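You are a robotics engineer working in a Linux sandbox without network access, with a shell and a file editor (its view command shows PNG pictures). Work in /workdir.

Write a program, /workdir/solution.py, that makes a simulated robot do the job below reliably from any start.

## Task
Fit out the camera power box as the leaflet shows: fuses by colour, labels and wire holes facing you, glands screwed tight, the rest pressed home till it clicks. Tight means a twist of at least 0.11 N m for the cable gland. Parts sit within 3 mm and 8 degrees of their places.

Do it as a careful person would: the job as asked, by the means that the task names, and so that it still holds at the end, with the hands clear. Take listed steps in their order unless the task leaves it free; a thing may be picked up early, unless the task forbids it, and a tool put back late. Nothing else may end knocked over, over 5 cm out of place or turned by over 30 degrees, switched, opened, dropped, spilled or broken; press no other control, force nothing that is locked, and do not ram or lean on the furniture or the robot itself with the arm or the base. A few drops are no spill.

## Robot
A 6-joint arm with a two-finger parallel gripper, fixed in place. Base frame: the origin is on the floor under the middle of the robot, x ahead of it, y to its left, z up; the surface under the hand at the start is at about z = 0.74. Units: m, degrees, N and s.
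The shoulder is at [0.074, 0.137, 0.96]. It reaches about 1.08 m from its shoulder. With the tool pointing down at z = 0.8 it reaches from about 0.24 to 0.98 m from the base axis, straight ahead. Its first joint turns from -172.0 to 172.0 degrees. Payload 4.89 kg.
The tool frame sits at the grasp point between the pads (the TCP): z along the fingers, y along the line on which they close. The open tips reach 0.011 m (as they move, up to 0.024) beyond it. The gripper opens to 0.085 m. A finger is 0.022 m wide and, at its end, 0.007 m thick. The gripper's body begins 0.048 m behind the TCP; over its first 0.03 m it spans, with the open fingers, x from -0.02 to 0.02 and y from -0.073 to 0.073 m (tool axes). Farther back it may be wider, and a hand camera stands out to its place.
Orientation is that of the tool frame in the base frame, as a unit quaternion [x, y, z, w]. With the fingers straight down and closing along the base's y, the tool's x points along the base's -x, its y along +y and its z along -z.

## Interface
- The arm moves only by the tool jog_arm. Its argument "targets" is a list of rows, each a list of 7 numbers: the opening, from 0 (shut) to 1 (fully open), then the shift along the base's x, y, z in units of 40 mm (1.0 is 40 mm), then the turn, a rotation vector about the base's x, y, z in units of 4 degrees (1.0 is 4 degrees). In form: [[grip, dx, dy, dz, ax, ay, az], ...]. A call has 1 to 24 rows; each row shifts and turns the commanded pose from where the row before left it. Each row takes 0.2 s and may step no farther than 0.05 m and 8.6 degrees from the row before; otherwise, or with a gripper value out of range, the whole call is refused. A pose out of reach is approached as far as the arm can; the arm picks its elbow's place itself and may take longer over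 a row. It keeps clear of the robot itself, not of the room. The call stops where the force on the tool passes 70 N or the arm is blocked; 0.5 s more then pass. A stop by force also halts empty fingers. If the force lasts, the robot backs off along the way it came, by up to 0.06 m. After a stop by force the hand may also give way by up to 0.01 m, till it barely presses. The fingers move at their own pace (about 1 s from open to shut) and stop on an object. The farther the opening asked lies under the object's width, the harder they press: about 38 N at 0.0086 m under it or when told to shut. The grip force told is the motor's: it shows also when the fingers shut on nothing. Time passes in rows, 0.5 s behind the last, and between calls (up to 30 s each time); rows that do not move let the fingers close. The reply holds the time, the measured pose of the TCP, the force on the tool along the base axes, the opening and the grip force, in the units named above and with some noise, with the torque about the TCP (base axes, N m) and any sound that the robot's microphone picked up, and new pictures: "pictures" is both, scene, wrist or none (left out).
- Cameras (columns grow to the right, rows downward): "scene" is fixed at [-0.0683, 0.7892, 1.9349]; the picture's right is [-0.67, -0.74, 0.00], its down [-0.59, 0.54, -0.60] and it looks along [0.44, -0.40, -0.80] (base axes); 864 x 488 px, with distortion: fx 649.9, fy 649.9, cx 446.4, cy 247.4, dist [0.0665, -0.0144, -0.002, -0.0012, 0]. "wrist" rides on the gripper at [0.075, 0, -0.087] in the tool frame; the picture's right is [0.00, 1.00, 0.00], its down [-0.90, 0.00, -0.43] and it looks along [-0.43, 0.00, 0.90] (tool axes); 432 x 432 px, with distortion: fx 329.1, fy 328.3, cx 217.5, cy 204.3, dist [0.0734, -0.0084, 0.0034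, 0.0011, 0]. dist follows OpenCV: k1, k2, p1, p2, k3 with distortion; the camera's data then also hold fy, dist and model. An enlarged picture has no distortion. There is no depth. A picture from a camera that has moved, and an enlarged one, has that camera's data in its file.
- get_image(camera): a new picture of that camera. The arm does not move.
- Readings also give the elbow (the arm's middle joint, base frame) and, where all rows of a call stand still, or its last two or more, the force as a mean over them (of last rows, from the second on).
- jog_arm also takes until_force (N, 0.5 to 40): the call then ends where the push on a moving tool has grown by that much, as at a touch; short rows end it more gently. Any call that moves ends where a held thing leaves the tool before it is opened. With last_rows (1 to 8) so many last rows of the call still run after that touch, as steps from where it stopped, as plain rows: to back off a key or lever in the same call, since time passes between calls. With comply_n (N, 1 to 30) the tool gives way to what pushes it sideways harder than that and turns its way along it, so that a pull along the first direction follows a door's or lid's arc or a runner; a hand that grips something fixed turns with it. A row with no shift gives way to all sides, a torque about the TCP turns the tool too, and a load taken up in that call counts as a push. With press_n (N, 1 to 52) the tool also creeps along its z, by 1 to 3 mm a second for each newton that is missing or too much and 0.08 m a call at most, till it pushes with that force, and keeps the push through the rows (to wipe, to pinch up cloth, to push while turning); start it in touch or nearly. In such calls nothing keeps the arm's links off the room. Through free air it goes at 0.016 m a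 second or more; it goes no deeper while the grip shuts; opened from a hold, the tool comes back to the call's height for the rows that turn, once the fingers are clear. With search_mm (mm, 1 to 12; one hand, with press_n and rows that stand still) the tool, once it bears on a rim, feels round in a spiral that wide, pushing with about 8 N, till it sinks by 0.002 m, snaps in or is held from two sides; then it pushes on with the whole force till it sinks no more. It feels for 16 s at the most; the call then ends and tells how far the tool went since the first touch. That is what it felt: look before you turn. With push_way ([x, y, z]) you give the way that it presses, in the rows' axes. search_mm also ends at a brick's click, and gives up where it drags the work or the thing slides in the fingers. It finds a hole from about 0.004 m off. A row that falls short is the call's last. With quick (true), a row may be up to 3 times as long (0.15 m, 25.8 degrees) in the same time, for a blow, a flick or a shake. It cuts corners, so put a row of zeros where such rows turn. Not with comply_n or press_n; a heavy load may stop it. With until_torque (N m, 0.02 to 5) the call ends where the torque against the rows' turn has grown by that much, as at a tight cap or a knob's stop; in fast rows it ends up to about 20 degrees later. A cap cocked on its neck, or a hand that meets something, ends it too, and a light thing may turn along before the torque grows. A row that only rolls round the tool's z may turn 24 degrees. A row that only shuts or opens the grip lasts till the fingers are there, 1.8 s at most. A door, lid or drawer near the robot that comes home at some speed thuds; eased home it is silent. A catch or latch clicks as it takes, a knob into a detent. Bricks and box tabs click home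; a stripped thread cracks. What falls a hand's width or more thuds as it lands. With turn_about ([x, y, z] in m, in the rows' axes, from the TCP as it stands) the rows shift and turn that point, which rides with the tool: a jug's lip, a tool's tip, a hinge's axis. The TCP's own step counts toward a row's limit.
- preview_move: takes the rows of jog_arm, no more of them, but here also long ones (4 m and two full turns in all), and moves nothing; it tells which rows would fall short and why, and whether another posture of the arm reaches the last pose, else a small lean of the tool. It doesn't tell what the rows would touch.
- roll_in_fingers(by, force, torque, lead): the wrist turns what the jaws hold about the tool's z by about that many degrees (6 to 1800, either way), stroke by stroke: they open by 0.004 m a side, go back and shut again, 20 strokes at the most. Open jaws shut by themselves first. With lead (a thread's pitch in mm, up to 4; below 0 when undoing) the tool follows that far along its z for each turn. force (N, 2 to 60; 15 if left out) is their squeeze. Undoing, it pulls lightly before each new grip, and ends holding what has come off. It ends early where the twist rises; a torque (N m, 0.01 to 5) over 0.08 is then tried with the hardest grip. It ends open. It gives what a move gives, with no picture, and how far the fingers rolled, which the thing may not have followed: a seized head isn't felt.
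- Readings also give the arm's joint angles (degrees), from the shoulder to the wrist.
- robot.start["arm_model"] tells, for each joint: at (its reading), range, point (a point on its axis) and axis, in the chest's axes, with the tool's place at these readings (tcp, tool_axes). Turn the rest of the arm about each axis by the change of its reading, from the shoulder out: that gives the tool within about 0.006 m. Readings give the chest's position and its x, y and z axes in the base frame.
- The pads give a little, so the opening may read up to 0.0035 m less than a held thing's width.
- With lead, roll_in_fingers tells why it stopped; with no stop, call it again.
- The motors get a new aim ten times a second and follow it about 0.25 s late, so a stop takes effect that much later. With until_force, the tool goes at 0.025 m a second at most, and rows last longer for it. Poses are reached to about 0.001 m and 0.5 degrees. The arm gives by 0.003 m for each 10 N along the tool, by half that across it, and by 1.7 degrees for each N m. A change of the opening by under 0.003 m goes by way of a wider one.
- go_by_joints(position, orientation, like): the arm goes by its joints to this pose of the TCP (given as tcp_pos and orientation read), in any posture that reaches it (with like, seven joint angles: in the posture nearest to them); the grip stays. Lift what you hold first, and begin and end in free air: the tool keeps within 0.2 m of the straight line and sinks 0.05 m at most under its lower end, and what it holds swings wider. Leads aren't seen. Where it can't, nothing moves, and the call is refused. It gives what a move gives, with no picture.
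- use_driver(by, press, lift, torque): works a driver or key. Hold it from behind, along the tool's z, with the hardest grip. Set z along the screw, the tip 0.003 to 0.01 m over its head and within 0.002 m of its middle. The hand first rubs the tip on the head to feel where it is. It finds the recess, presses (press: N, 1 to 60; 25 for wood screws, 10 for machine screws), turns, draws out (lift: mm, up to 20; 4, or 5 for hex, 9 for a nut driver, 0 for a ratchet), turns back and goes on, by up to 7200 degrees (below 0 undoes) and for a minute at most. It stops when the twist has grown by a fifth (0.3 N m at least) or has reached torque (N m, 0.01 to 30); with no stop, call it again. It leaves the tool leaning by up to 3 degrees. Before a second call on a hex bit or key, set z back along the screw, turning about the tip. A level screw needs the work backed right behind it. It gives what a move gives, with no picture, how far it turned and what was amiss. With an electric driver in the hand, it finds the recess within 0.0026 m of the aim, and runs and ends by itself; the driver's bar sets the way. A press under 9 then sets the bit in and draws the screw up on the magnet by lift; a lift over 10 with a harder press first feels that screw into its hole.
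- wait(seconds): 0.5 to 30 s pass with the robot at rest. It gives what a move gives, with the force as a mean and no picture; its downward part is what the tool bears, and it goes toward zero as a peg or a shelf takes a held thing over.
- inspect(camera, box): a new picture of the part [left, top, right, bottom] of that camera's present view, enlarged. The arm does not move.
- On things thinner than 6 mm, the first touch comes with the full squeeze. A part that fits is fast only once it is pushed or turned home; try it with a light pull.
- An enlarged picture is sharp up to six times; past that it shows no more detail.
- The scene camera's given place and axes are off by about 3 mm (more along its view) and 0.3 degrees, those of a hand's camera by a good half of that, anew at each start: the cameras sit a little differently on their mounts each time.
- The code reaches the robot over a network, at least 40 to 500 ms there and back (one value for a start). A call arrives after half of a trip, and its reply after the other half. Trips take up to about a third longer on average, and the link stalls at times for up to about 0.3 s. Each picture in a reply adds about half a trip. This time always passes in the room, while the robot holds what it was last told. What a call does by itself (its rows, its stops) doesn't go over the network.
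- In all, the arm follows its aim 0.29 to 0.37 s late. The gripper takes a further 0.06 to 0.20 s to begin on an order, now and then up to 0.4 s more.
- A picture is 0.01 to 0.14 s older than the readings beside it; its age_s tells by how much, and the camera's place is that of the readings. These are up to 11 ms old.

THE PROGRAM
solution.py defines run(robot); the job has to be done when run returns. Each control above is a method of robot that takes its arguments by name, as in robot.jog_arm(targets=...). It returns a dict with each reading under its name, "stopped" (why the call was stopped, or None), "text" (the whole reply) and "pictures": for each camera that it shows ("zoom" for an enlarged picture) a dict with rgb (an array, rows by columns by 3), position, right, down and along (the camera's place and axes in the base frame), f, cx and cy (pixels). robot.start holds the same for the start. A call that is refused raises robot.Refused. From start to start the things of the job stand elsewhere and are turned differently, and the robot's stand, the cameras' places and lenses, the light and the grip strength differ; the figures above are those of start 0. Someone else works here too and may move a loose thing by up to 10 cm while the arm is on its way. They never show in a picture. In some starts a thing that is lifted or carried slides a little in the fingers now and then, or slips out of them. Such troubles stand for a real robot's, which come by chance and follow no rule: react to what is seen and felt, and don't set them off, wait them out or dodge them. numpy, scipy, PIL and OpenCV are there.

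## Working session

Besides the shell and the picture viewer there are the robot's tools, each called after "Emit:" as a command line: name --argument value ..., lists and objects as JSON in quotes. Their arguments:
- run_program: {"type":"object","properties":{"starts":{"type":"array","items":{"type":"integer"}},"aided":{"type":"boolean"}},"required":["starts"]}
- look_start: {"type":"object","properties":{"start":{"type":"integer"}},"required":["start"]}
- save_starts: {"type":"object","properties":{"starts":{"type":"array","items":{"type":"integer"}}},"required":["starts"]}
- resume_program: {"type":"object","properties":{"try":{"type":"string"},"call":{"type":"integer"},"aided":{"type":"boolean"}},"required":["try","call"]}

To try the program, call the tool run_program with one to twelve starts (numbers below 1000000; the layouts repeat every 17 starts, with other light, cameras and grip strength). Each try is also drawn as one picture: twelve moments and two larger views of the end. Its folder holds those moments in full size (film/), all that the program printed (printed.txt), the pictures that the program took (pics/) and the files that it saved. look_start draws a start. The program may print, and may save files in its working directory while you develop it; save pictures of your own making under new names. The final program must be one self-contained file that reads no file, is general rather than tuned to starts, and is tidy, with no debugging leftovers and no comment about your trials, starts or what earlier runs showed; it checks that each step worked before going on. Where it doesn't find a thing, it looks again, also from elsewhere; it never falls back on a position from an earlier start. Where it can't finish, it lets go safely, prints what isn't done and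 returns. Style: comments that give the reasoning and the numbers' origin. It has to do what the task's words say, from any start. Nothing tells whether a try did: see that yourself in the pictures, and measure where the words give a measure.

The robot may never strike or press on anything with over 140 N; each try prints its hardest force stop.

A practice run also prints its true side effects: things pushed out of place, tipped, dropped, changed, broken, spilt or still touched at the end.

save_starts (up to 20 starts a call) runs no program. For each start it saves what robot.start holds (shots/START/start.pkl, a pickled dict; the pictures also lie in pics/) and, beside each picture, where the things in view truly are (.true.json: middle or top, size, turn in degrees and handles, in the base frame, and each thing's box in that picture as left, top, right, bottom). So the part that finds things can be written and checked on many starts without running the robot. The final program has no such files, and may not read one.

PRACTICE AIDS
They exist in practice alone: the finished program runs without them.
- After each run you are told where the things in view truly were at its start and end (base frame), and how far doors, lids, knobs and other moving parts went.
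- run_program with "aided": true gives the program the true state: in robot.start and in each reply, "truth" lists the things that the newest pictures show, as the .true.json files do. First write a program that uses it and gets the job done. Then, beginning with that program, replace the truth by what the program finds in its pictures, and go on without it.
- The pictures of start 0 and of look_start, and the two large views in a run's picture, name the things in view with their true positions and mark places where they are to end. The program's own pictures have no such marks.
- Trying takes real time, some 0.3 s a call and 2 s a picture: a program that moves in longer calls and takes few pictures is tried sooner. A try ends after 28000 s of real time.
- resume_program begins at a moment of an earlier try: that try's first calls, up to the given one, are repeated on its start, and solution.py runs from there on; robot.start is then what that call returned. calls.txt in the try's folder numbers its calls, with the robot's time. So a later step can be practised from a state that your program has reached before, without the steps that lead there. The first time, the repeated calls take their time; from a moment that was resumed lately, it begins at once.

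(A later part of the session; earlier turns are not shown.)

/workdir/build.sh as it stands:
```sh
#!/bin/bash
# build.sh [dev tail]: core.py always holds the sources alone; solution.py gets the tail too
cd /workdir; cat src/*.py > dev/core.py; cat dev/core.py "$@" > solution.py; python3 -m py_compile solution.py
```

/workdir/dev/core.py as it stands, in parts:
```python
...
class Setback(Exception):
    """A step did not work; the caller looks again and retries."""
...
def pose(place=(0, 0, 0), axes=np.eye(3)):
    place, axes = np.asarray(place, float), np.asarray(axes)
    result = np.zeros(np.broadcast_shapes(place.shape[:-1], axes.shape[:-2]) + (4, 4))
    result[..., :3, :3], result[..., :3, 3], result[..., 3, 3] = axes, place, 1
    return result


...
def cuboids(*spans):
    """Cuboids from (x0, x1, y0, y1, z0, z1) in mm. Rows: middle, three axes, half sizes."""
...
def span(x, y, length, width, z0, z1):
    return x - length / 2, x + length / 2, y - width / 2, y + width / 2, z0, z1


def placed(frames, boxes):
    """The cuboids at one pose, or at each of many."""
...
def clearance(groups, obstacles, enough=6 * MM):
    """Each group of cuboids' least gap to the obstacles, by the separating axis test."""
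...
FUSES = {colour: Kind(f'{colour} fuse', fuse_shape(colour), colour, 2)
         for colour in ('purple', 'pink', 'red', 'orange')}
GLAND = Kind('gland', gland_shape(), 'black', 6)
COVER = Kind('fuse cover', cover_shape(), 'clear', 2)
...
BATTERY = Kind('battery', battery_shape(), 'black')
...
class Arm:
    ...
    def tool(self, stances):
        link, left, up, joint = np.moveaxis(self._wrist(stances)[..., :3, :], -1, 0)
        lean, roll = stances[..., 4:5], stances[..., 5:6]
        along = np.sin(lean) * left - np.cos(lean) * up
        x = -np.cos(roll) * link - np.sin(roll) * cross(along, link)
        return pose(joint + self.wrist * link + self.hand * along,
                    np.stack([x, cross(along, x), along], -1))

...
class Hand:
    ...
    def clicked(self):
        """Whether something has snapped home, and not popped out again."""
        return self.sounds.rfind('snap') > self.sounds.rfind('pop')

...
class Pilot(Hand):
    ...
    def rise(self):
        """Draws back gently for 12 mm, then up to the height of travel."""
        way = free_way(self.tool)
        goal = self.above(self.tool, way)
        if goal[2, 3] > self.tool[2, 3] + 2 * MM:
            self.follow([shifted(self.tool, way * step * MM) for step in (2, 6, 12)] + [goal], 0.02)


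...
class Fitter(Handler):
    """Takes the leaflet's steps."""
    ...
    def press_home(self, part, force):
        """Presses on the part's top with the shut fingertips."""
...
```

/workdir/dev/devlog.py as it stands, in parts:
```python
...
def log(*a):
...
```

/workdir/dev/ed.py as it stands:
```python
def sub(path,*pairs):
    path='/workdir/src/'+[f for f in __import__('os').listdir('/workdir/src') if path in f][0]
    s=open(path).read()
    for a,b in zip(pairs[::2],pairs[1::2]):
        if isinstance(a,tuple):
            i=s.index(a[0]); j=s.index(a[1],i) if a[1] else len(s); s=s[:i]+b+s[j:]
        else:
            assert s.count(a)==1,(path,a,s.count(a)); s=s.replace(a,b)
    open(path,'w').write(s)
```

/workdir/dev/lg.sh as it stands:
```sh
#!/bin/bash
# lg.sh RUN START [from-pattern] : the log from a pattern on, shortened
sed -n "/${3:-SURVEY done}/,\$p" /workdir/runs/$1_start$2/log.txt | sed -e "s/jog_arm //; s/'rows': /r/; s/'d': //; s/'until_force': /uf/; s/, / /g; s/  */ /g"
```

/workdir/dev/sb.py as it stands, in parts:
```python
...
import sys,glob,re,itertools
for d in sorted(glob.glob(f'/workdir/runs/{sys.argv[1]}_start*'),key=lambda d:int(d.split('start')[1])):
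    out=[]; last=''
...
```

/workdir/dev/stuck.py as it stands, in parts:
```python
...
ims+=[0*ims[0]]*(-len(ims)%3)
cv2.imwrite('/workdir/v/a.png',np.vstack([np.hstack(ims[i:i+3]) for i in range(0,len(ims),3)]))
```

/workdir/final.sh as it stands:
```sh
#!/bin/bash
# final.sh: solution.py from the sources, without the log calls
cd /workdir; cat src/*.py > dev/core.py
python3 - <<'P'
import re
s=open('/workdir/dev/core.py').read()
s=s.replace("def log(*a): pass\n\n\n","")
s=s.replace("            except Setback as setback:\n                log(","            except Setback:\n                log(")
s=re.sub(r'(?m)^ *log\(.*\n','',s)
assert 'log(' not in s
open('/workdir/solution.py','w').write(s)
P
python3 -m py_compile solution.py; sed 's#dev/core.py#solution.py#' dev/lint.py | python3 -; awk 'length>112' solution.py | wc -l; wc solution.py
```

Emit:
run_program --starts '[45,46,47,48,49,50,51,52,53,54,55,57]'

```text
start 45: the program ran to its end; ended at 1449 s after 829 calls; force stops 0; side effects: none; picture: runs/014_start45/film.png
truly, at the start (base frame, m): standby battery middle [0.869, -0.158, 0.775], turned 22.0 degrees; purple blade fuse middle [0.547, 0.493, 0.751], turned -57.0 degrees; green terminal block middle [0.652, 0.42, 0.759], turned 136.0 degrees; orange blade fuse middle [0.621, 0.555, 0.751], turned -102.0 degrees; green terminal block middle [0.711, 0.531, 0.755], turned 29.0 degrees; red blade fuse middle [0.556, 0.437, 0.751], turned 164.0 degrees; green terminal block middle [0.617, 0.605, 0.759], turned 53.0 degrees; purple blade fuse middle [0.556, 0.557, 0.751], turned -87.0 degrees; green terminal block middle [0.556, 0.33, 0.759], turned -124.0 degrees; pink blade fuse middle [0.51, 0.461, 0.743], turned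 32.0 degrees; green terminal block middle [0.65, 0.505, 0.759], turned 99.0 degrees; plug-in relay middle [0.526, 0.423, 0.756], turned 95.0 degrees; plug-in relay middle [0.707, 0.425, 0.764], turned 154.0 degrees; surge guard middle [0.651, 0.664, 0.761], turned -119.0 degrees; fuse cover middle [0.8, 0.49, 0.762], turned -90.0 degrees; red terminal cap middle [0.635, 0.072, 0.755], turned -11.0 degrees
truly, at the end (base frame, m): standby battery middle [0.734, 0.147, 0.784], turned -90.0 degrees; purple blade fuse middle [0.692, 0.256, 0.772], turned 90.0 degrees; green terminal block middle [0.646, 0.283, 0.77], turned -90.0 degrees; orange blade fuse middle [0.692, 0.31, 0.773], turned -90.0 degrees; green terminal block middle [0.646, 0.229, 0.77], turned -90.0 degrees; red blade fuse middle [0.692, 0.283, 0.773], turned 90.0 degrees; green terminal block middle [0.646, 0.31, 0.77], turned -90.0 degrees; purple blade fuse middle [0.692, 0.337, 0.773], turned 90.0 degrees; green terminal block middle [0.646, 0.337, 0.77], turned -90.0 degrees; pink blade fuse middle [0.693, 0.229, 0.773], turned 90.0 degrees; green terminal block middle [0.646, 0.256, 0.77], turned -91.0 degrees; plug-in relay middle [0.746, 0.288, 0.775], turned -90.0 degrees; plug-in relay middle [0.746, 0.334, 0.775], turned -90.0 degrees; surge guard middle [0.746, 0.236, 0.78], turned -90.0 degrees; fuse cover middle [0.692, 0.283, 0.771], turned -90.0 degrees; red terminal cap middle [0.767, 0.147, 0.814], turned 77.0 degrees
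The box is fitted out.

start 46: the program ran to its end; ended at 1403 s after 758 calls; force stops 0; side effects: none; picture: runs/014_start46/film.png
truly, at the start (base frame, m): standby battery middle [0.501, 0.096, 0.778], turned 11.0 degrees; purple blade fuse middle [0.468, 0.439, 0.743], turned 176.0 degrees; green terminal block middle [0.509, 0.448, 0.759], turned 156.0 degrees; orange blade fuse middle [0.463, 0.635, 0.743], turned 138.0 degrees; green terminal block middle [0.47, 0.596, 0.751], turned -73.0 degrees; red blade fuse middle [0.572, 0.448, 0.751], turned -29.0 degrees; green terminal block middle [0.689, 0.682, 0.751], turned 115.0 degrees; purple blade fuse middle [0.54, 0.649, 0.751], turned 78.0 degrees; green terminal block middle [0.645, 0.63, 0.759], turned -17.0 degrees; pink blade fuse middle [0.51, 0.593, 0.751], turned -177.0 degrees; green terminal block middle [0.53, 0.337, 0.759], turned 176.0 degrees; plug-in relay middle [0.647, 0.559, 0.758], turned 96.0 degrees; plug-in relay middle [0.646, 0.481, 0.758], turned 108.0 degrees; surge guard middle [0.651, 0.746, 0.761], turned -12.0 degrees; fuse cover middle [0.764, 0.62, 0.762], turned -170.0 degrees; red terminal cap middle [0.618, 0.06, 0.755], turned -41.0 degrees
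truly, at the end (base frame, m): standby battery middle [0.685, 0.197, 0.784], turned -90.0 degrees; purple blade fuse middle [0.642, 0.386, 0.773], turned 90.0 degrees; green terminal block middle [0.596, 0.359, 0.77], turned -90.0 degrees; orange blade fuse middle [0.642, 0.359, 0.772], turned 90.0 degrees; green terminal block middle [0.596, 0.332, 0.77], turned -90.0 degrees; red blade fuse middle [0.643, 0.332, 0.772], turned 90.0 degrees; green terminal block middle [0.597, 0.278, 0.77], turned -90.0 degrees; purple blade fuse middle [0.642, 0.305, 0.772], turned 90.0 degrees; green terminal block middle [0.597, 0.305, 0.77], turned -90.0 degrees; pink blade fuse middle [0.643, 0.278, 0.773], turned 90.0 degrees; green terminal block middle [0.596, 0.386, 0.77], turned -90.0 degrees; plug-in relay middle [0.696, 0.384, 0.775], turned -89.0 degrees; plug-in relay middle [0.696, 0.337, 0.775], turned -90.0 degrees; surge guard middle [0.697, 0.286, 0.78], turned -91.0 degrees; fuse cover middle [0.642, 0.332, 0.771], turned -90.0 degrees; red terminal cap middle [0.718, 0.197, 0.814], turned 8.0 degrees
The box is fitted out.

start 47: the program ran to its end; ended at 1394 s after 800 calls; force stops 0; side effects: none; picture: runs/014_start47/film.png
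truly, at the start (base frame, m): standby battery middle [0.631, -0.115, 0.778], turned -7.0 degrees; purple blade fuse middle [0.566, 0.39, 0.743], turned -104.0 degrees; green terminal block middle [0.611, 0.601, 0.751], turned 70.0 degrees; orange blade fuse middle [0.659, 0.546, 0.751], turned 100.0 degrees; green terminal block middle [0.618, 0.529, 0.759], turned 121.0 degrees; red blade fuse middle [0.685, 0.385, 0.751], turned 110.0 degrees; green terminal block middle [0.625, 0.241, 0.759], turned -149.0 degrees; purple blade fuse middle [0.566, 0.473, 0.743], turned -162.0 degrees; green terminal block middle [0.886, 0.548, 0.759], turned 87.0 degrees; pink blade fuse middle [0.623, 0.466, 0.751], turned 12.0 degrees; green terminal block middle [0.753, 0.349, 0.759], turned 88.0 degrees; plug-in relay middle [0.778, 0.622, 0.756], turned -171.0 degrees; plug-in relay middle [0.941, 0.152, 0.756], turned -155.0 degrees; surge guard middle [0.694, 0.652, 0.761], turned -70.0 degrees; fuse cover middle [0.85, 0.44, 0.762], turned -90.0 degrees; red terminal cap middle [0.612, 0.11, 0.755], turned -60.0 degrees
truly, at the end (base frame, m): standby battery middle [0.786, 0.098, 0.784], turned -90.0 degrees; purple blade fuse middle [0.742, 0.287, 0.773], turned 90.0 degrees; green terminal block middle [0.697, 0.259, 0.77], turned -90.0 degrees; orange blade fuse middle [0.743, 0.26, 0.773], turned 90.0 degrees; green terminal block middle [0.697, 0.205, 0.77], turned -90.0 degrees; red blade fuse middle [0.743, 0.233, 0.772], turned 90.0 degrees; green terminal block middle [0.696, 0.286, 0.77], turned -89.0 degrees; purple blade fuse middle [0.742, 0.206, 0.773], turned 90.0 degrees; green terminal block middle [0.697, 0.178, 0.77], turned -90.0 degrees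; pink blade fuse middle [0.743, 0.179, 0.772], turned 90.0 degrees; green terminal block middle [0.697, 0.232, 0.77], turned -89.0 degrees; plug-in relay middle [0.797, 0.237, 0.775], turned -90.0 degrees; plug-in relay middle [0.796, 0.284, 0.776], turned -90.0 degrees; surge guard middle [0.797, 0.186, 0.78], turned -90.0 degrees; fuse cover middle [0.743, 0.233, 0.771], turned -90.0 degrees; red terminal cap middle [0.819, 0.098, 0.814], turned -66.0 degrees
The box is fitted out.

start 48: the program ran to its end; ended at 1499 s after 806 calls; force stops 0; side effects: none; picture: runs/014_start48/film.png
truly, at the start (base frame, m): standby battery middle [0.409, 0.201, 0.77], turned -4.0 degrees; purple blade fuse middle [0.51, 0.511, 0.759], turned -90.0 degrees; green terminal block middle [0.503, 0.693, 0.751], turned -110.0 degrees; orange blade fuse middle [0.409, 0.683, 0.743], turned -178.0 degrees; green terminal block middle [0.598, 0.652, 0.759], turned 172.0 degrees; red blade fuse middle [0.477, 0.411, 0.751], turned -100.0 degrees; green terminal block middle [0.588, 0.745, 0.751], turned 44.0 degrees; purple blade fuse middle [0.482, 0.623, 0.751], turned -127.0 degrees; green terminal block middle [0.573, 0.693, 0.751], turned -36.0 degrees; pink blade fuse middle [0.54, 0.555, 0.751], turned 45.0 degrees; green terminal block middle [0.483, 0.359, 0.759], turned -159.0 degrees; plug-in relay middle [0.693, 0.618, 0.764], turned -127.0 degrees; plug-in relay middle [0.415, 0.296, 0.756], turned -68.0 degrees; surge guard middle [0.552, 0.478, 0.763], turned -63.0 degrees; fuse cover middle [0.451, 0.518, 0.762], turned 100.0 degrees; red terminal cap middle [0.556, 0.022, 0.755], turned 92.0 degrees
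truly, at the end (base frame, m): standby battery middle [0.634, 0.197, 0.784], turned -90.0 degrees; purple blade fuse middle [0.593, 0.386, 0.772], turned -90.0 degrees; green terminal block middle [0.546, 0.386, 0.77], turned -90.0 degrees; orange blade fuse middle [0.592, 0.359, 0.773], turned 90.0 degrees; green terminal block middle [0.546, 0.359, 0.77], turned -90.0 degrees; red blade fuse middle [0.592, 0.332, 0.773], turned 90.0 degrees; green terminal block middle [0.546, 0.278, 0.77], turned -91.0 degrees; purple blade fuse middle [0.593, 0.305, 0.773], turned 90.0 degrees; green terminal block middle [0.546, 0.332, 0.77], turned -90.0 degrees; pink blade fuse middle [0.593, 0.278, 0.773], turned 90.0 degrees; green terminal block middle [0.546, 0.305, 0.77], turned -90.0 degrees; plug-in relay middle [0.646, 0.384, 0.775], turned -90.0 degrees; plug-in relay middle [0.646, 0.338, 0.775], turned -90.0 degrees; surge guard middle [0.646, 0.285, 0.78], turned -90.0 degrees; fuse cover middle [0.592, 0.332, 0.771], turned 90.0 degrees; red terminal cap middle [0.667, 0.197, 0.814], turned 119.0 degrees
The box is fitted out.

start 49: the program ran to its end; ended at 1798 s after 896 calls; force stops 0; side effects: none; picture: runs/014_start49/film.png
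truly, at the start (base frame, m): standby battery middle [0.512, -0.08, 0.774], turned -67.0 degrees; purple blade fuse middle [0.643, 0.638, 0.751], turned -166.0 degrees; green terminal block middle [0.596, 0.581, 0.759], turned -106.0 degrees; orange blade fuse middle [0.689, 0.7, 0.751], turned -42.0 degrees; green terminal block middle [0.804, 0.375, 0.751], turned 178.0 degrees; red blade fuse middle [0.635, 0.496, 0.751], turned -98.0 degrees; green terminal block middle [0.526, 0.62, 0.759], turned -157.0 degrees; purple blade fuse middle [0.664, 0.77, 0.743], turned -37.0 degrees; green terminal block middle [0.708, 0.789, 0.751], turned 168.0 degrees; pink blade fuse middle [0.59, 0.622, 0.751], turned 146.0 degrees; green terminal block middle [0.563, 0.494, 0.759], turned -89.0 degrees; plug-in relay middle [0.516, 0.759, 0.756], turned -34.0 degrees; plug-in relay middle [0.469, 0.739, 0.756], turned 110.0 degrees; surge guard middle [0.476, 0.638, 0.762], turned -33.0 degrees; fuse cover middle [0.79, 0.67, 0.762], turned 176.0 degrees; red terminal cap middle [0.618, -0.024, 0.755], turned 18.0 degrees
truly, at the end (base frame, m): standby battery middle [0.684, 0.247, 0.784], turned -90.0 degrees; purple blade fuse middle [0.643, 0.436, 0.772], turned 90.0 degrees; green terminal block middle [0.596, 0.382, 0.77], turned -90.0 degrees; orange blade fuse middle [0.643, 0.409, 0.772], turned 90.0 degrees; green terminal block middle [0.596, 0.436, 0.77], turned -90.0 degrees; red blade fuse middle [0.643, 0.382, 0.772], turned 90.0 degrees; green terminal block middle [0.596, 0.409, 0.77], turned -90.0 degrees; purple blade fuse middle [0.642, 0.355, 0.773], turned 90.0 degrees; green terminal block middle [0.596, 0.328, 0.77], turned -90.0 degrees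; pink blade fuse middle [0.642, 0.328, 0.772], turned 90.0 degrees; green terminal block middle [0.596, 0.355, 0.77], turned -90.0 degrees; plug-in relay middle [0.696, 0.433, 0.775], turned -90.0 degrees; plug-in relay middle [0.696, 0.387, 0.775], turned -90.0 degrees; surge guard middle [0.696, 0.335, 0.78], turned -90.0 degrees; fuse cover middle [0.642, 0.382, 0.771], turned -90.0 degrees; red terminal cap middle [0.717, 0.247, 0.814], turned 77.0 degrees
The box is fitted out.

start 50: the program ran to its end; ended at 1485 s after 798 calls; force stops 0; side effects: none; picture: runs/014_start50/film.png
truly, at the start (base frame, m): standby battery middle [0.614, -0.14, 0.778], turned 176.0 degrees; purple blade fuse middle [0.565, 0.484, 0.751], turned 39.0 degrees; green terminal block middle [0.647, 0.696, 0.751], turned 132.0 degrees; orange blade fuse middle [0.64, 0.601, 0.751], turned -13.0 degrees; green terminal block middle [0.564, 0.391, 0.759], turned -20.0 degrees; red blade fuse middle [0.57, 0.436, 0.751], turned -26.0 degrees; green terminal block middle [0.828, 0.256, 0.759], turned 49.0 degrees; purple blade fuse middle [0.561, 0.532, 0.751], turned -62.0 degrees; green terminal block middle [0.519, 0.425, 0.751], turned -78.0 degrees; pink blade fuse middle [0.625, 0.548, 0.751], turned 53.0 degrees; green terminal block middle [0.564, 0.683, 0.751], turned 140.0 degrees; plug-in relay middle [0.572, 0.607, 0.764], turned -38.0 degrees; plug-in relay middle [0.88, 0.22, 0.756], turned -61.0 degrees; surge guard middle [0.736, 0.631, 0.761], turned 169.0 degrees; fuse cover middle [0.8, 0.49, 0.762], turned -90.0 degrees; red terminal cap middle [0.763, -0.22, 0.747], turned 46.0 degrees
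truly, at the end (base frame, m): standby battery middle [0.734, 0.148, 0.784], turned -90.0 degrees; purple blade fuse middle [0.693, 0.256, 0.773], turned 90.0 degrees; green terminal block middle [0.647, 0.229, 0.77], turned -91.0 degrees; orange blade fuse middle [0.693, 0.31, 0.772], turned 90.0 degrees; green terminal block middle [0.646, 0.31, 0.77], turned -90.0 degrees; red blade fuse middle [0.692, 0.283, 0.773], turned 90.0 degrees; green terminal block middle [0.646, 0.256, 0.77], turned -90.0 degrees; purple blade fuse middle [0.692, 0.337, 0.773], turned 90.0 degrees; green terminal block middle [0.646, 0.337, 0.77], turned -90.0 degrees; pink blade fuse middle [0.693, 0.229, 0.772], turned 90.0 degrees; green terminal block middle [0.646, 0.283, 0.77], turned -90.0 degrees; plug-in relay middle [0.746, 0.288, 0.775], turned -90.0 degrees; plug-in relay middle [0.746, 0.334, 0.775], turned -90.0 degrees; surge guard middle [0.746, 0.236, 0.78], turned -90.0 degrees; fuse cover middle [0.692, 0.283, 0.771], turned -90.0 degrees; red terminal cap middle [0.767, 0.149, 0.814], turned 35.0 degrees
The box is fitted out.

start 51: the program ran to its end; ended at 1617 s after 977 calls; force stops 0; side effects: none; picture: runs/014_start51/film.png
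truly, at the start (base frame, m): standby battery middle [0.463, -0.197, 0.778], turned 5.0 degrees; purple blade fuse middle [0.445, 0.32, 0.751], turned 6.0 degrees; green terminal block middle [0.776, 0.525, 0.748], turned -2.0 degrees; orange blade fuse middle [0.605, 0.478, 0.751], turned -126.0 degrees; green terminal block middle [0.414, 0.38, 0.751], turned 165.0 degrees; red blade fuse middle [0.459, 0.388, 0.751], turned -30.0 degrees; green terminal block middle [0.478, 0.499, 0.759], turned -100.0 degrees; purple blade fuse middle [0.588, 0.437, 0.751], turned -76.0 degrees; green terminal block middle [0.473, 0.348, 0.759], turned -12.0 degrees; pink blade fuse middle [0.475, 0.455, 0.751], turned -151.0 degrees; green terminal block middle [0.409, 0.503, 0.751], turned -86.0 degrees; plug-in relay middle [0.606, 0.385, 0.764], turned -6.0 degrees; plug-in relay middle [0.504, 0.643, 0.756], turned -31.0 degrees; surge guard middle [0.655, 0.619, 0.761], turned -74.0 degrees; fuse cover middle [0.7, 0.44, 0.762], turned -90.0 degrees; red terminal cap middle [0.584, -0.027, 0.755], turned 35.0 degrees
truly, at the end (base frame, m): standby battery middle [0.633, 0.097, 0.784], turned -91.0 degrees; purple blade fuse middle [0.592, 0.286, 0.772], turned 90.0 degrees; green terminal block middle [0.545, 0.178, 0.77], turned -90.0 degrees; orange blade fuse middle [0.592, 0.259, 0.773], turned 90.0 degrees; green terminal block middle [0.545, 0.259, 0.77], turned -90.0 degrees; red blade fuse middle [0.592, 0.232, 0.773], turned 90.0 degrees; green terminal block middle [0.545, 0.286, 0.77], turned -90.0 degrees; purple blade fuse middle [0.591, 0.205, 0.772], turned -90.0 degrees; green terminal block middle [0.545, 0.205, 0.77], turned -90.0 degrees; pink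 blade fuse middle [0.592, 0.178, 0.772], turned 90.0 degrees; green terminal block middle [0.545, 0.232, 0.77], turned -90.0 degrees; plug-in relay middle [0.645, 0.282, 0.775], turned -90.0 degrees; plug-in relay middle [0.645, 0.237, 0.774], turned -90.0 degrees; surge guard middle [0.645, 0.185, 0.78], turned -90.0 degrees; fuse cover middle [0.591, 0.232, 0.771], turned -90.0 degrees; red terminal cap middle [0.666, 0.097, 0.814], turned 32.0 degrees
The box is fitted out.

start 52: the program ran to its end; ended at 1707 s after 952 calls; force stops 0; side effects: none; picture: runs/014_start52/film.png
truly, at the start (base frame, m): standby battery middle [0.501, -0.058, 0.778], turned -108.0 degrees; purple blade fuse middle [0.502, 0.472, 0.751], turned -32.0 degrees; green terminal block middle [0.602, 0.405, 0.759], turned -30.0 degrees; orange blade fuse middle [0.58, 0.497, 0.751], turned -47.0 degrees; green terminal block middle [0.592, 0.436, 0.759], turned 95.0 degrees; red blade fuse middle [0.532, 0.372, 0.751], turned -127.0 degrees; green terminal block middle [0.51, 0.199, 0.759], turned 79.0 degrees; purple blade fuse middle [0.47, 0.55, 0.743], turned -86.0 degrees; green terminal block middle [0.462, 0.228, 0.751], turned 145.0 degrees; pink blade fuse middle [0.554, 0.423, 0.758], turned 21.0 degrees; green terminal block middle [0.864, 0.173, 0.751], turned -113.0 degrees; plug-in relay middle [0.454, 0.391, 0.754], turned 55.0 degrees; plug-in relay middle [0.657, 0.389, 0.764], turned -172.0 degrees; surge guard middle [0.598, 0.592, 0.761], turned 21.0 degrees; fuse cover middle [0.75, 0.44, 0.762], turned -90.0 degrees; red terminal cap middle [0.717, -0.167, 0.755], turned 179.0 degrees
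truly, at the end (base frame, m): standby battery middle [0.685, 0.097, 0.784], turned -89.0 degrees; purple blade fuse middle [0.642, 0.286, 0.772], turned 90.0 degrees; green terminal block middle [0.596, 0.232, 0.77], turned -90.0 degrees; orange blade fuse middle [0.643, 0.259, 0.772], turned 90.0 degrees; green terminal block middle [0.596, 0.286, 0.77], turned -90.0 degrees; red blade fuse middle [0.642, 0.232, 0.772], turned 90.0 degrees; green terminal block middle [0.596, 0.205, 0.77], turned -90.0 degrees; purple blade fuse middle [0.643, 0.205, 0.772], turned 90.0 degrees; green terminal block middle [0.596, 0.259, 0.77], turned -90.0 degrees; pink blade fuse middle [0.643, 0.178, 0.772], turned 90.0 degrees; green terminal block middle [0.597, 0.178, 0.77], turned -89.0 degrees; plug-in relay middle [0.696, 0.238, 0.776], turned -90.0 degrees; plug-in relay middle [0.696, 0.284, 0.774], turned -90.0 degrees; surge guard middle [0.697, 0.186, 0.78], turned -90.0 degrees; fuse cover middle [0.642, 0.232, 0.771], turned -90.0 degrees; red terminal cap middle [0.718, 0.098, 0.814], turned -143.0 degrees
The box is fitted out.

start 53: the program ran to its end; ended at 1657 s after 851 calls; force stops 0; side effects: none; picture: runs/014_start53/film.png
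truly, at the start (base frame, m): standby battery middle [0.562, -0.18, 0.778], turned 63.0 degrees; purple blade fuse middle [0.601, 0.37, 0.751], turned -165.0 degrees; green terminal block middle [0.644, 0.539, 0.747], turned 12.0 degrees; orange blade fuse middle [0.539, 0.495, 0.751], turned 58.0 degrees; green terminal block middle [0.508, 0.299, 0.759], turned 172.0 degrees; red blade fuse middle [0.577, 0.288, 0.751], turned 31.0 degrees; green terminal block middle [0.564, 0.544, 0.751], turned 120.0 degrees; purple blade fuse middle [0.526, 0.437, 0.751], turned 112.0 degrees; green terminal block middle [0.462, 0.37, 0.751], turned -143.0 degrees; pink blade fuse middle [0.515, 0.466, 0.751], turned -66.0 degrees; green terminal block middle [0.615, 0.416, 0.759], turned 2.0 degrees; plug-in relay middle [0.512, 0.362, 0.764], turned -128.0 degrees; plug-in relay middle [0.519, 0.116, 0.764], turned -93.0 degrees; surge guard middle [0.639, 0.573, 0.761], turned -81.0 degrees; fuse cover middle [0.774, 0.474, 0.762], turned -168.0 degrees; cable gland middle [0.646, -0.147, 0.764], turned 95.0 degrees
truly, at the end (base frame, m): standby battery middle [0.684, 0.047, 0.784], turned -90.0 degrees; purple blade fuse middle [0.642, 0.155, 0.773], turned 90.0 degrees; green terminal block middle [0.596, 0.128, 0.77], turned -90.0 degrees; orange blade fuse middle [0.642, 0.209, 0.772], turned 90.0 degrees; green terminal block middle [0.596, 0.209, 0.77], turned -89.0 degrees; red blade fuse middle [0.642, 0.182, 0.772], turned 90.0 degrees; green terminal block middle [0.596, 0.182, 0.769], turned -90.0 degrees; purple blade fuse middle [0.642, 0.236, 0.772], turned 90.0 degrees; green terminal block middle [0.596, 0.236, 0.77], turned -89.0 degrees; pink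 blade fuse middle [0.642, 0.128, 0.772], turned 90.0 degrees; green terminal block middle [0.596, 0.155, 0.77], turned -89.0 degrees; plug-in relay middle [0.696, 0.233, 0.775], turned -90.0 degrees; plug-in relay middle [0.696, 0.187, 0.775], turned -89.0 degrees; surge guard middle [0.696, 0.135, 0.78], turned -90.0 degrees; fuse cover middle [0.642, 0.182, 0.771], turned -90.0 degrees; red terminal cap middle [0.717, 0.047, 0.814], turned 37.0 degrees
The box is fitted out.

start 54: the program ran to its end; ended at 1505 s after 895 calls; force stops 0; side effects: none; picture: runs/014_start54/film.png
truly, at the start (base frame, m): standby battery middle [0.591, -0.02, 0.778], turned -156.0 degrees; purple blade fuse middle [0.569, 0.442, 0.759], turned 134.0 degrees; green terminal block middle [0.625, 0.347, 0.759], turned -90.0 degrees; orange blade fuse middle [0.582, 0.555, 0.751], turned -99.0 degrees; green terminal block middle [0.458, 0.303, 0.751], turned -168.0 degrees; red blade fuse middle [0.469, 0.426, 0.743], turned 105.0 degrees; green terminal block middle [0.584, 0.367, 0.759], turned -54.0 degrees; purple blade fuse middle [0.468, 0.597, 0.743], turned 14.0 degrees; green terminal block middle [0.594, 0.508, 0.759], turned -128.0 degrees; pink blade fuse middle [0.52, 0.448, 0.751], turned -121.0 degrees; green terminal block middle [0.526, 0.351, 0.759], turned -1.0 degrees; plug-in relay middle [0.464, 0.507, 0.756], turned 159.0 degrees; plug-in relay middle [0.647, 0.644, 0.75], turned -106.0 degrees; surge guard middle [0.626, 0.591, 0.75], turned -161.0 degrees; fuse cover middle [0.75, 0.44, 0.762], turned -90.0 degrees; cable gland middle [0.631, -0.151, 0.763], turned -80.0 degrees
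truly, at the end (base frame, m): standby battery middle [0.685, 0.098, 0.784], turned -90.0 degrees; purple blade fuse middle [0.643, 0.205, 0.772], turned -90.0 degrees; green terminal block middle [0.597, 0.205, 0.77], turned -90.0 degrees; orange blade fuse middle [0.643, 0.259, 0.772], turned 90.0 degrees; green terminal block middle [0.596, 0.286, 0.77], turned -90.0 degrees; red blade fuse middle [0.643, 0.232, 0.773], turned 90.0 degrees; green terminal block middle [0.597, 0.178, 0.77], turned -90.0 degrees; purple blade fuse middle [0.643, 0.286, 0.773], turned 90.0 degrees; green terminal block middle [0.596, 0.259, 0.77], turned -90.0 degrees; pink blade fuse middle [0.643, 0.178, 0.772], turned 90.0 degrees; green terminal block middle [0.596, 0.232, 0.77], turned -89.0 degrees; plug-in relay middle [0.696, 0.283, 0.775], turned -89.0 degrees; plug-in relay middle [0.696, 0.238, 0.776], turned -89.0 degrees; surge guard middle [0.697, 0.185, 0.78], turned -89.0 degrees; fuse cover middle [0.642, 0.232, 0.771], turned -90.0 degrees; red terminal cap middle [0.718, 0.097, 0.814], turned 5.0 degrees
The box is fitted out.

start 55: the program ran to its end; ended at 1344 s after 772 calls; force stops 0; side effects: none; picture: runs/014_start55/film.png
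truly, at the start (base frame, m): standby battery middle [0.621, -0.193, 0.774], turned 121.0 degrees; purple blade fuse middle [0.596, 0.483, 0.751], turned -71.0 degrees; green terminal block middle [0.505, 0.583, 0.759], turned -93.0 degrees; orange blade fuse middle [0.551, 0.678, 0.743], turned -46.0 degrees; green terminal block middle [0.463, 0.539, 0.751], turned -65.0 degrees; red blade fuse middle [0.521, 0.453, 0.751], turned -47.0 degrees; green terminal block middle [0.465, 0.174, 0.751], turned 71.0 degrees; purple blade fuse middle [0.46, 0.596, 0.743], turned -28.0 degrees; green terminal block middle [0.498, 0.666, 0.751], turned 123.0 degrees; pink blade fuse middle [0.513, 0.512, 0.751], turned 141.0 degrees; green terminal block middle [0.638, 0.518, 0.759], turned -73.0 degrees; plug-in relay middle [0.471, 0.4, 0.756], turned -69.0 degrees; plug-in relay middle [0.791, 0.277, 0.764], turned -91.0 degrees; surge guard middle [0.521, 0.395, 0.769], turned 147.0 degrees; fuse cover middle [0.682, 0.701, 0.754], turned 108.0 degrees; red terminal cap middle [0.561, -0.027, 0.755], turned 31.0 degrees
truly, at the end (base frame, m): standby battery middle [0.685, 0.148, 0.784], turned -90.0 degrees; purple blade fuse middle [0.644, 0.256, 0.772], turned 90.0 degrees; green terminal block middle [0.597, 0.337, 0.77], turned -89.0 degrees; orange blade fuse middle [0.643, 0.31, 0.772], turned 90.0 degrees; green terminal block middle [0.597, 0.31, 0.77], turned -90.0 degrees; red blade fuse middle [0.643, 0.283, 0.772], turned 90.0 degrees; green terminal block middle [0.597, 0.256, 0.77], turned -90.0 degrees; purple blade fuse middle [0.642, 0.337, 0.773], turned 90.0 degrees; green terminal block middle [0.597, 0.229, 0.77], turned -90.0 degrees;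 pink blade fuse middle [0.644, 0.229, 0.772], turned 90.0 degrees; green terminal block middle [0.597, 0.283, 0.77], turned -89.0 degrees; plug-in relay middle [0.697, 0.288, 0.775], turned -90.0 degrees; plug-in relay middle [0.697, 0.334, 0.775], turned -89.0 degrees; surge guard middle [0.697, 0.236, 0.78], turned -90.0 degrees; fuse cover middle [0.643, 0.283, 0.771], turned 90.0 degrees; red terminal cap middle [0.718, 0.148, 0.814], turned 59.0 degrees
The box is fitted out.

start 57: the program ran to its end; ended at 1689 s after 1032 calls; force stops 0; side effects: none; picture: runs/014_start57/film.png
truly, at the start (base frame, m): standby battery middle [0.845, -0.059, 0.777], turned 69.0 degrees; purple blade fuse middle [0.661, 0.544, 0.751], turned 117.0 degrees; green terminal block middle [0.56, 0.438, 0.751], turned 28.0 degrees; orange blade fuse middle [0.683, 0.672, 0.751], turned -99.0 degrees; green terminal block middle [0.557, 0.563, 0.751], turned 139.0 degrees; red blade fuse middle [0.603, 0.474, 0.751], turned 52.0 degrees; green terminal block middle [0.631, 0.382, 0.759], turned -116.0 degrees; purple blade fuse middle [0.627, 0.672, 0.751], turned -96.0 degrees; green terminal block middle [0.628, 0.509, 0.759], turned 165.0 degrees; pink blade fuse middle [0.581, 0.643, 0.743], turned 51.0 degrees; green terminal block middle [0.616, 0.645, 0.759], turned 83.0 degrees; plug-in relay middle [0.779, 0.784, 0.756], turned 3.0 degrees; plug-in relay middle [0.574, 0.748, 0.756], turned 90.0 degrees; surge guard middle [0.77, 0.571, 0.769], turned 17.0 degrees; fuse cover middle [0.85, 0.59, 0.762], turned -90.0 degrees; red terminal cap middle [0.571, 0.248, 0.747], turned 22.0 degrees
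truly, at the end (base frame, m): standby battery middle [0.785, 0.246, 0.784], turned -90.0 degrees; purple blade fuse middle [0.742, 0.354, 0.772], turned 90.0 degrees; green terminal block middle [0.696, 0.408, 0.77], turned -89.0 degrees; orange blade fuse middle [0.743, 0.408, 0.773], turned 90.0 degrees; green terminal block middle [0.696, 0.381, 0.77], turned -89.0 degrees; red blade fuse middle [0.742, 0.381, 0.773], turned 90.0 degrees; green terminal block middle [0.697, 0.327, 0.77], turned -89.0 degrees; purple blade fuse middle [0.742, 0.435, 0.772], turned 90.0 degrees; green terminal block middle [0.696, 0.435, 0.77], turned -90.0 degrees; pink blade fuse middle [0.743, 0.327, 0.772], turned 90.0 degrees; green terminal block middle [0.697, 0.354, 0.77], turned -89.0 degrees; plug-in relay middle [0.796, 0.387, 0.775], turned -90.0 degrees; plug-in relay middle [0.796, 0.433, 0.774], turned -90.0 degrees; surge guard middle [0.797, 0.335, 0.78], turned -90.0 degrees; fuse cover middle [0.742, 0.381, 0.771], turned -90.0 degrees; red terminal cap middle [0.818, 0.246, 0.814], turned -18.0 degrees
The box is fitted out.
```

```bash
cd /workdir; ls runs/014_start45 runs/014_start45/film; ls runs/014_start45/pics | tail -4; ls runs/014_start45/pics | wc -l; grep -n "roll_in" runs/014_start45/calls.txt | cut -c1-400; sed -n 100,104p runs/014_start45/calls.txt | cut -c1-250; python3 -c "
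from PIL import Image; print(Image.open('/workdir/runs/014_start45/film.png').size)"; df -h /workdir | tail -1
```

```text
runs/014_start45:
calls.txt
film
film.png
pics
printed.txt
solution.py

runs/014_start45/film:
00_0s.png
01_37s.png
02_72s.png
03_107s.png
04_155s.png
05_288s.png
06_514s.png
07_706s.png
08_917s.png
09_1075s.png
10_1265s.png
11_1449s.png
885_zoom.json
885_zoom.png
886_zoom.json
886_zoom.png
602
145:145 265.1 s roll_in_fingers
146:146 287.7 s roll_in_fingers
177:177 391.9 s roll_in_fingers
178:178 415.2 s roll_in_fingers
100 133.6 s inspect
101 136.1 s jog_arm
102 136.2 s inspect
103 138.6 s jog_arm
104 138.7 s inspect
(1280, 1000)
/dev/vda        252G   16G   66G  20% /
```

View /workdir/runs/014_start51/film.png

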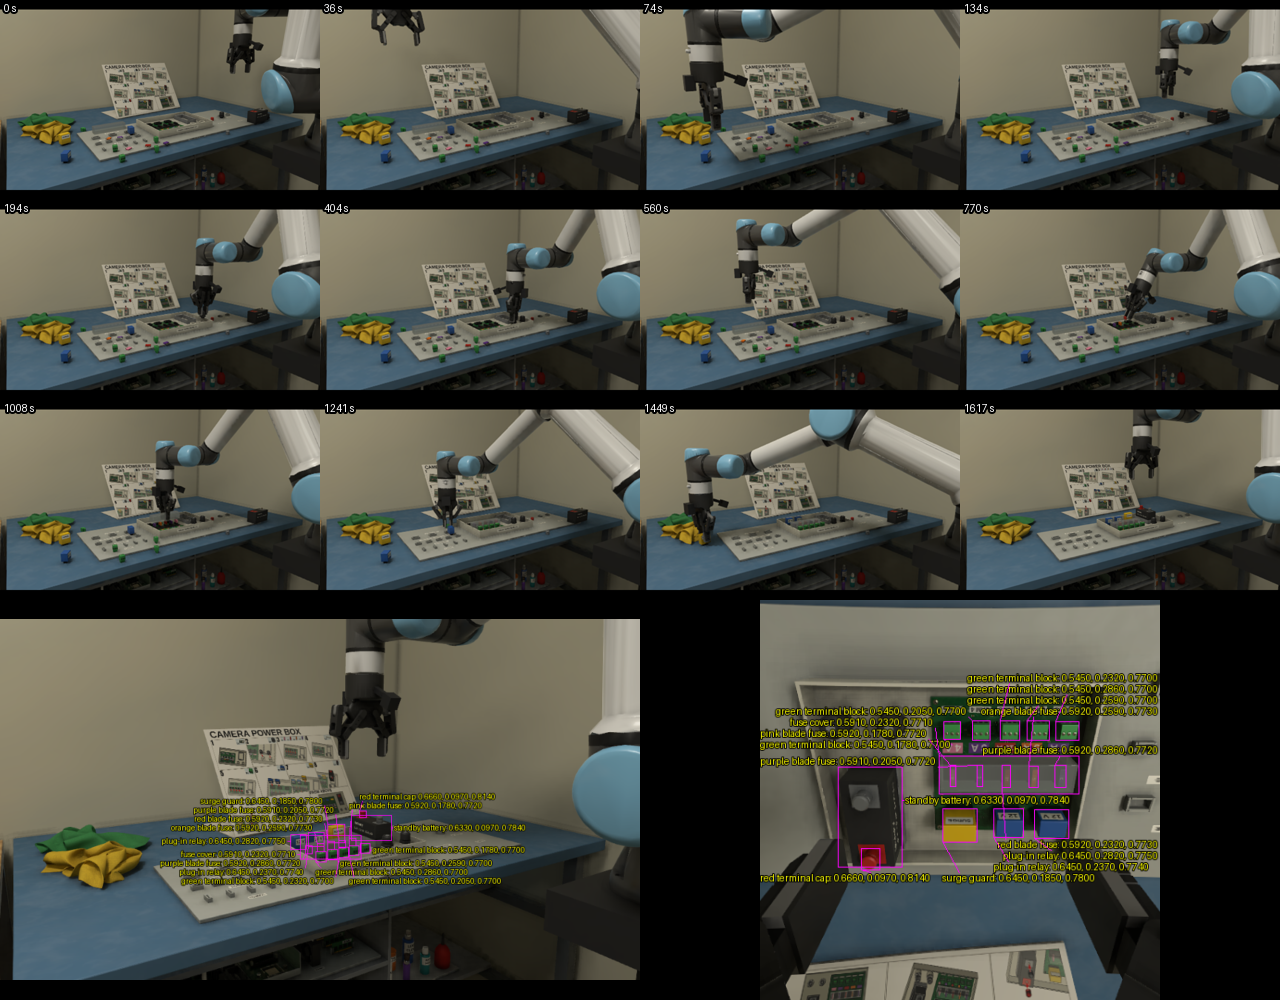

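```bash
cd /workdir; cat > dev/endpics.py <<'E'
# endpics.py RUN : per try, the picture after each gland's screwing, and the last two pictures
import sys,glob,re,cv2,numpy as np,os
rows=[]
for d in sorted(glob.glob(f'/workdir/runs/{sys.argv[1]}_start*')):
    calls=[l.split() for l in open(d+'/calls.txt') if l[0].isdigit()]
    pics=sorted([f for f in glob.glob(d+'/pics/*_zoom.png')],key=lambda f:int(os.path.basename(f).split('_')[0]))
    ins=[i for i,c in enumerate(calls) if c[-1]=='inspect']
    off=len(ins)-len(pics)
    sel=[]
    for i,c in enumerate(calls):
        if c[-1]=='roll_in_fingers' and calls[i+1][-1]!='roll_in_fingers':
            k=next(k for k,j in enumerate(ins) if j>i)+2-off
            sel.append(pics[k] if k>=0 else None)
    print(d[-7:],len(ins),len(pics),len(sel))
    ims=[cv2.resize(cv2.imread(f),(200,200),interpolation=cv2.INTER_AREA) if f else np.zeros((200,200,3),np.uint8) for f in sel[-2:]+pics[-2:]]
    im=np.hstack(ims); im=np.uint8(255*(im/255)**0.7); cv2.putText(im,d.split('start')[1],(3,16),0,0.6,(255,0,255),2); rows.append(im)
rows+=[0*rows[0]]*(len(rows)%2)
cv2.imwrite('/workdir/v/a.png',np.vstack([np.hstack(rows[i:i+2]) for i in range(0,len(rows),2)]))
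E
python3 dev/endpics.py 014; ls runs/014_start45/pics | sort -n | head -6; cat runs/014_start45/pics/886_zoom.json | head -c 600
```

```text
start45 298 298 2
start46 291 291 2
start47 292 292 2
start48 303 303 2
start49 338 338 2
start50 294 294 2
start51 319 319 2
start52 338 338 2
start53 308 308 2
start54 323 323 2
start55 303 303 2
start57 345 345 2
000_scene.json
000_scene.png
000_wrist.json
000_wrist.png
001_wrist.json
001_wrist.png
{"position": [0.5727, 0.2379, 1.0665], "right": [-0.0001, 1.0, 0.0034], "down": [0.9034, -0.0014, 0.4289], "along": [0.4289, 0.0031, -0.9034], "f": 1979.9, "cx": 874.4, "cy": 164.4, "age_s": 0.141}
```

View /workdir/v/a.png

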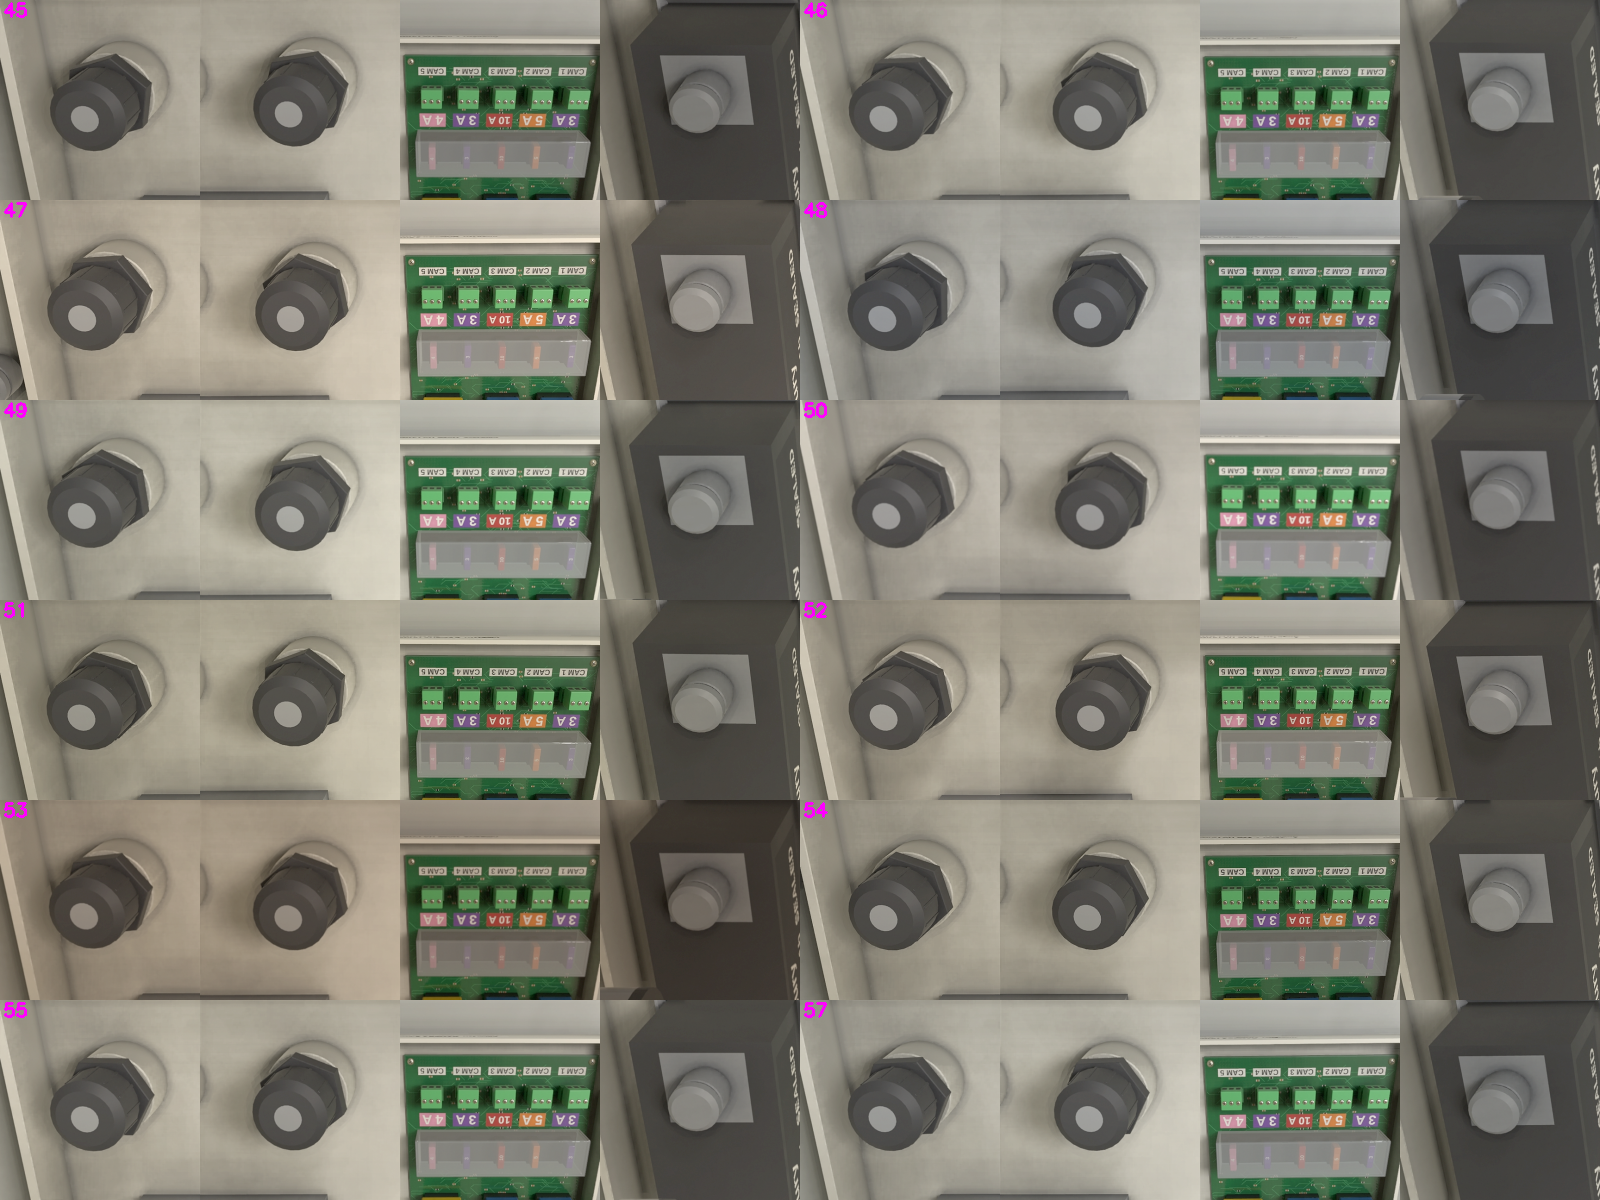

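```bash
cd /workdir; cp solution.py dev/solution_run014.py; grep -h -o "heard: [a-z ,]*" runs/01[123]_start*/log.txt | sort | uniq -c; for f in runs/01[123]_start*/log.txt; do grep -H "heard.*pop" $f | sed 's/jog_arm //; s/, / /g' | cut -c1-200; done; dev/lg.sh 013 40 | grep -v "{r3 " | awk '/#1228$/,/#1300$/' | grep -E "MOVE|SETBACK|PINCH|measure|hold|heard|box" | cut -c1-150; grep -h -o "stopped in row [0-9]*: [^;]*" runs/011_start*/log.txt | sed 's/row [0-9]*//' | sort | uniq -c
```

```text
      1 heard: pop
    322 heard: snap
     10 heard: thud
      1 heard: thud, thud
runs/013_start40/log.txt:  #1265 t=2077.5 {'rows': 1 'd': [0.0 0.0 0.0]} p=[674.6 432.0 789.2] F=[-0.02 0.18 0.3] w=16.4 g=42.7  ['heard: pop']
MOVE terminal block False #1228
box 0.3 [-0.08 0.19 -0. ] 0.08
measure terminal block 2 0.89 0.03 [-88.91 104.94 16.22] 90
measure terminal block 4 0.87 0.08 [-89.12 104.71 16.57] 90
MOVE terminal block False #1253
PINCH 13.2 0.015000000000000001
 #1265 t=2077.5 {r1 [0.0 0.0 0.0]} p=[674.6 432.0 789.2] F=[-0.02 0.18 0.3] w=16.4 g=42.7 ['heard: pop']
hold terminal block #1266 d [ 0.12 0.25 -0.03] r [ 0.9 0.11 -0.14] [0.91]
box 0.3 [ 0.11 0.06 -0. ] 0.08
measure terminal block 2 0.93 0.05 [ 69.83 180.24 7.92] 90
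MOVE terminal block True 3.5 0.0 0.0 [ 0. 0. 35.23] #1278
SETBACK the terminal block is not where it was #1283
box 0.3 [-0.11 -0.12 -0. ] 0.07
measure terminal block 2 0.9 0.12 [ -78.24 -208.94 7.16] 90
MOVE terminal block False 14.4 30.0 60.0 [21.44 -0. 22.46] #1300
     84 stopped in : it sank and bears again, or is held from two sides
    846 stopped in : the force on the tool changed by as much as was asked
     16 stopped in : the held thing left the tool
```

```bash
cd /workdir; cat > /tmp/e.py <<'E'
import sys; sys.path.insert(0,'/workdir/dev')
from ed import sub
sub('40_',
"        self.sounds, self.offsets = '', []\n",
"        self.sounds, self.offsets = '', []\n        self.pops = []           # where the tool was when a catch was heard to let go\n",
"        self.sounds += str(reply.get('heard', ''))\n",
"        heard = str(reply.get('heard', ''))\n        self.sounds += heard\n        if 'pop' in heard:\n            self.pops.append(self.tool[:3, 3])\n")
sub('50_',"raise Setback('the arm stopped on its way')",
 """raise Setback('the part slipped out on the way' if len(self.load) and not self.holding
                          else f"the arm did not arrive ({self.reply['stopped'] or 'out of reach'})")""")
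sub('80_',
"                log('SETBACK', setback)\n","                print(f'Looking again for the {part.kind.name}: {setback}.')\n                log('SETBACK', setback)\n",
'''        pilot.rise()


def run(robot):''',
'''        pilot.rise()

    def mend(self):
        """Where a catch has let go, presses on the three nearest fitted parts till one clicks."""
        pilot, parts = self.pilot, [part for part in self.bench.parts if part.seated]
        # Glands and battery have no catch, and the cover shields the fuses.
        safe = [GLAND, BATTERY] + list(FUSES.values()) * any(part.kind is COVER for part in parts)
        parts = [part for part in parts if part.kind not in safe]
        pops, pilot.pops = pilot.pops, []
        for place in pops:
            pilot.sounds, spot = '', placed(pose([place]), cuboids(span(0, 0, 1, 1, 0, 1)))
            for part in sorted(parts, key=lambda part: clearance(spot, part.boxes, 1.0)[0])[:3]:
                if not pilot.clicked:
                    with suppress(Setback):
                        self.press_home(part, 25)
            if not pilot.clicked:
                print('A catch was heard to let go; the parts near it are pressed again, but none clicked.')


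def run(robot):''',
"            steps.pop(0)\n","            steps.pop(0)\n            fitter.mend()\n")
E
python3 /tmp/e.py; sed -i '/except Setback as setback/d' final.sh; cat > dev/fakepop.py <<'E'

# dev: pretends that a pop was heard at some fitted parts, to try mend's moves
_fit=Fitter.fit; _n=[0]
def fit(self,part,seat,step):
    _fit(self,part,seat,step); _n[0]+=1
    if _n[0] in (5,11,15,19): log('FAKEPOP',part.kind.name); self.pilot.pops.append(part.middle+0.025*Z)
Fitter.fit=fit
E
./final.sh; ./build.sh dev/devlog.py dev/fakepop.py; grep -h -A1 "held thing left" runs/011_start*/log.txt | grep "held thing" | sed 's/.*w=/w=/' | cut -c1-220 | head -16
```

```text
undefined set() set()
unused {'_', 'run'}
0
  2089  13002 103911 solution.py
w=7.3 g=0.0 stopped in row 3: the held thing left the tool; the commanded pose is now the measured one ['heard: thud', 'stopped in row 3: the held thing left the tool; the commanded pose is now the measured one']
w=7.6 g=0.1 stopped in row 10: the held thing left the tool; the commanded pose is now the measured one ['heard: thud', 'stopped in row 10: the held thing left the tool; the commanded pose is now the measured one']
w=9.1 g=0.1 stopped in row 16: the held thing left the tool; the commanded pose is now the measured one ['stopped in row 16: the held thing left the tool; the commanded pose is now the measured one']
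w=8.3 g=0.1 stopped in row 14: the held thing left the tool; the commanded pose is now the measured one ['stopped in row 14: the held thing left the tool; the commanded pose is now the measured one']
w=8.7 g=0.0 stopped in row 8: the held thing left the tool; the commanded pose is now the measured one ['stopped in row 8: the held thing left the tool; the commanded pose is now the measured one']
w=3.1 g=0.0 stopped in row 16: the held thing left the tool; the commanded pose is now the measured one ['stopped in row 16: the held thing left the tool; the commanded pose is now the measured one']
w=2.4 g=0.0 stopped in row 13: the held thing left the tool; the commanded pose is now the measured one ['stopped in row 13: the held thing left the tool; the commanded pose is now the measured one']
w=32.5 g=0.1 stopped in row 15: the held thing left the tool; the commanded pose is now the measured one ['stopped in row 15: the held thing left the tool; the commanded pose is now the measured one']
```

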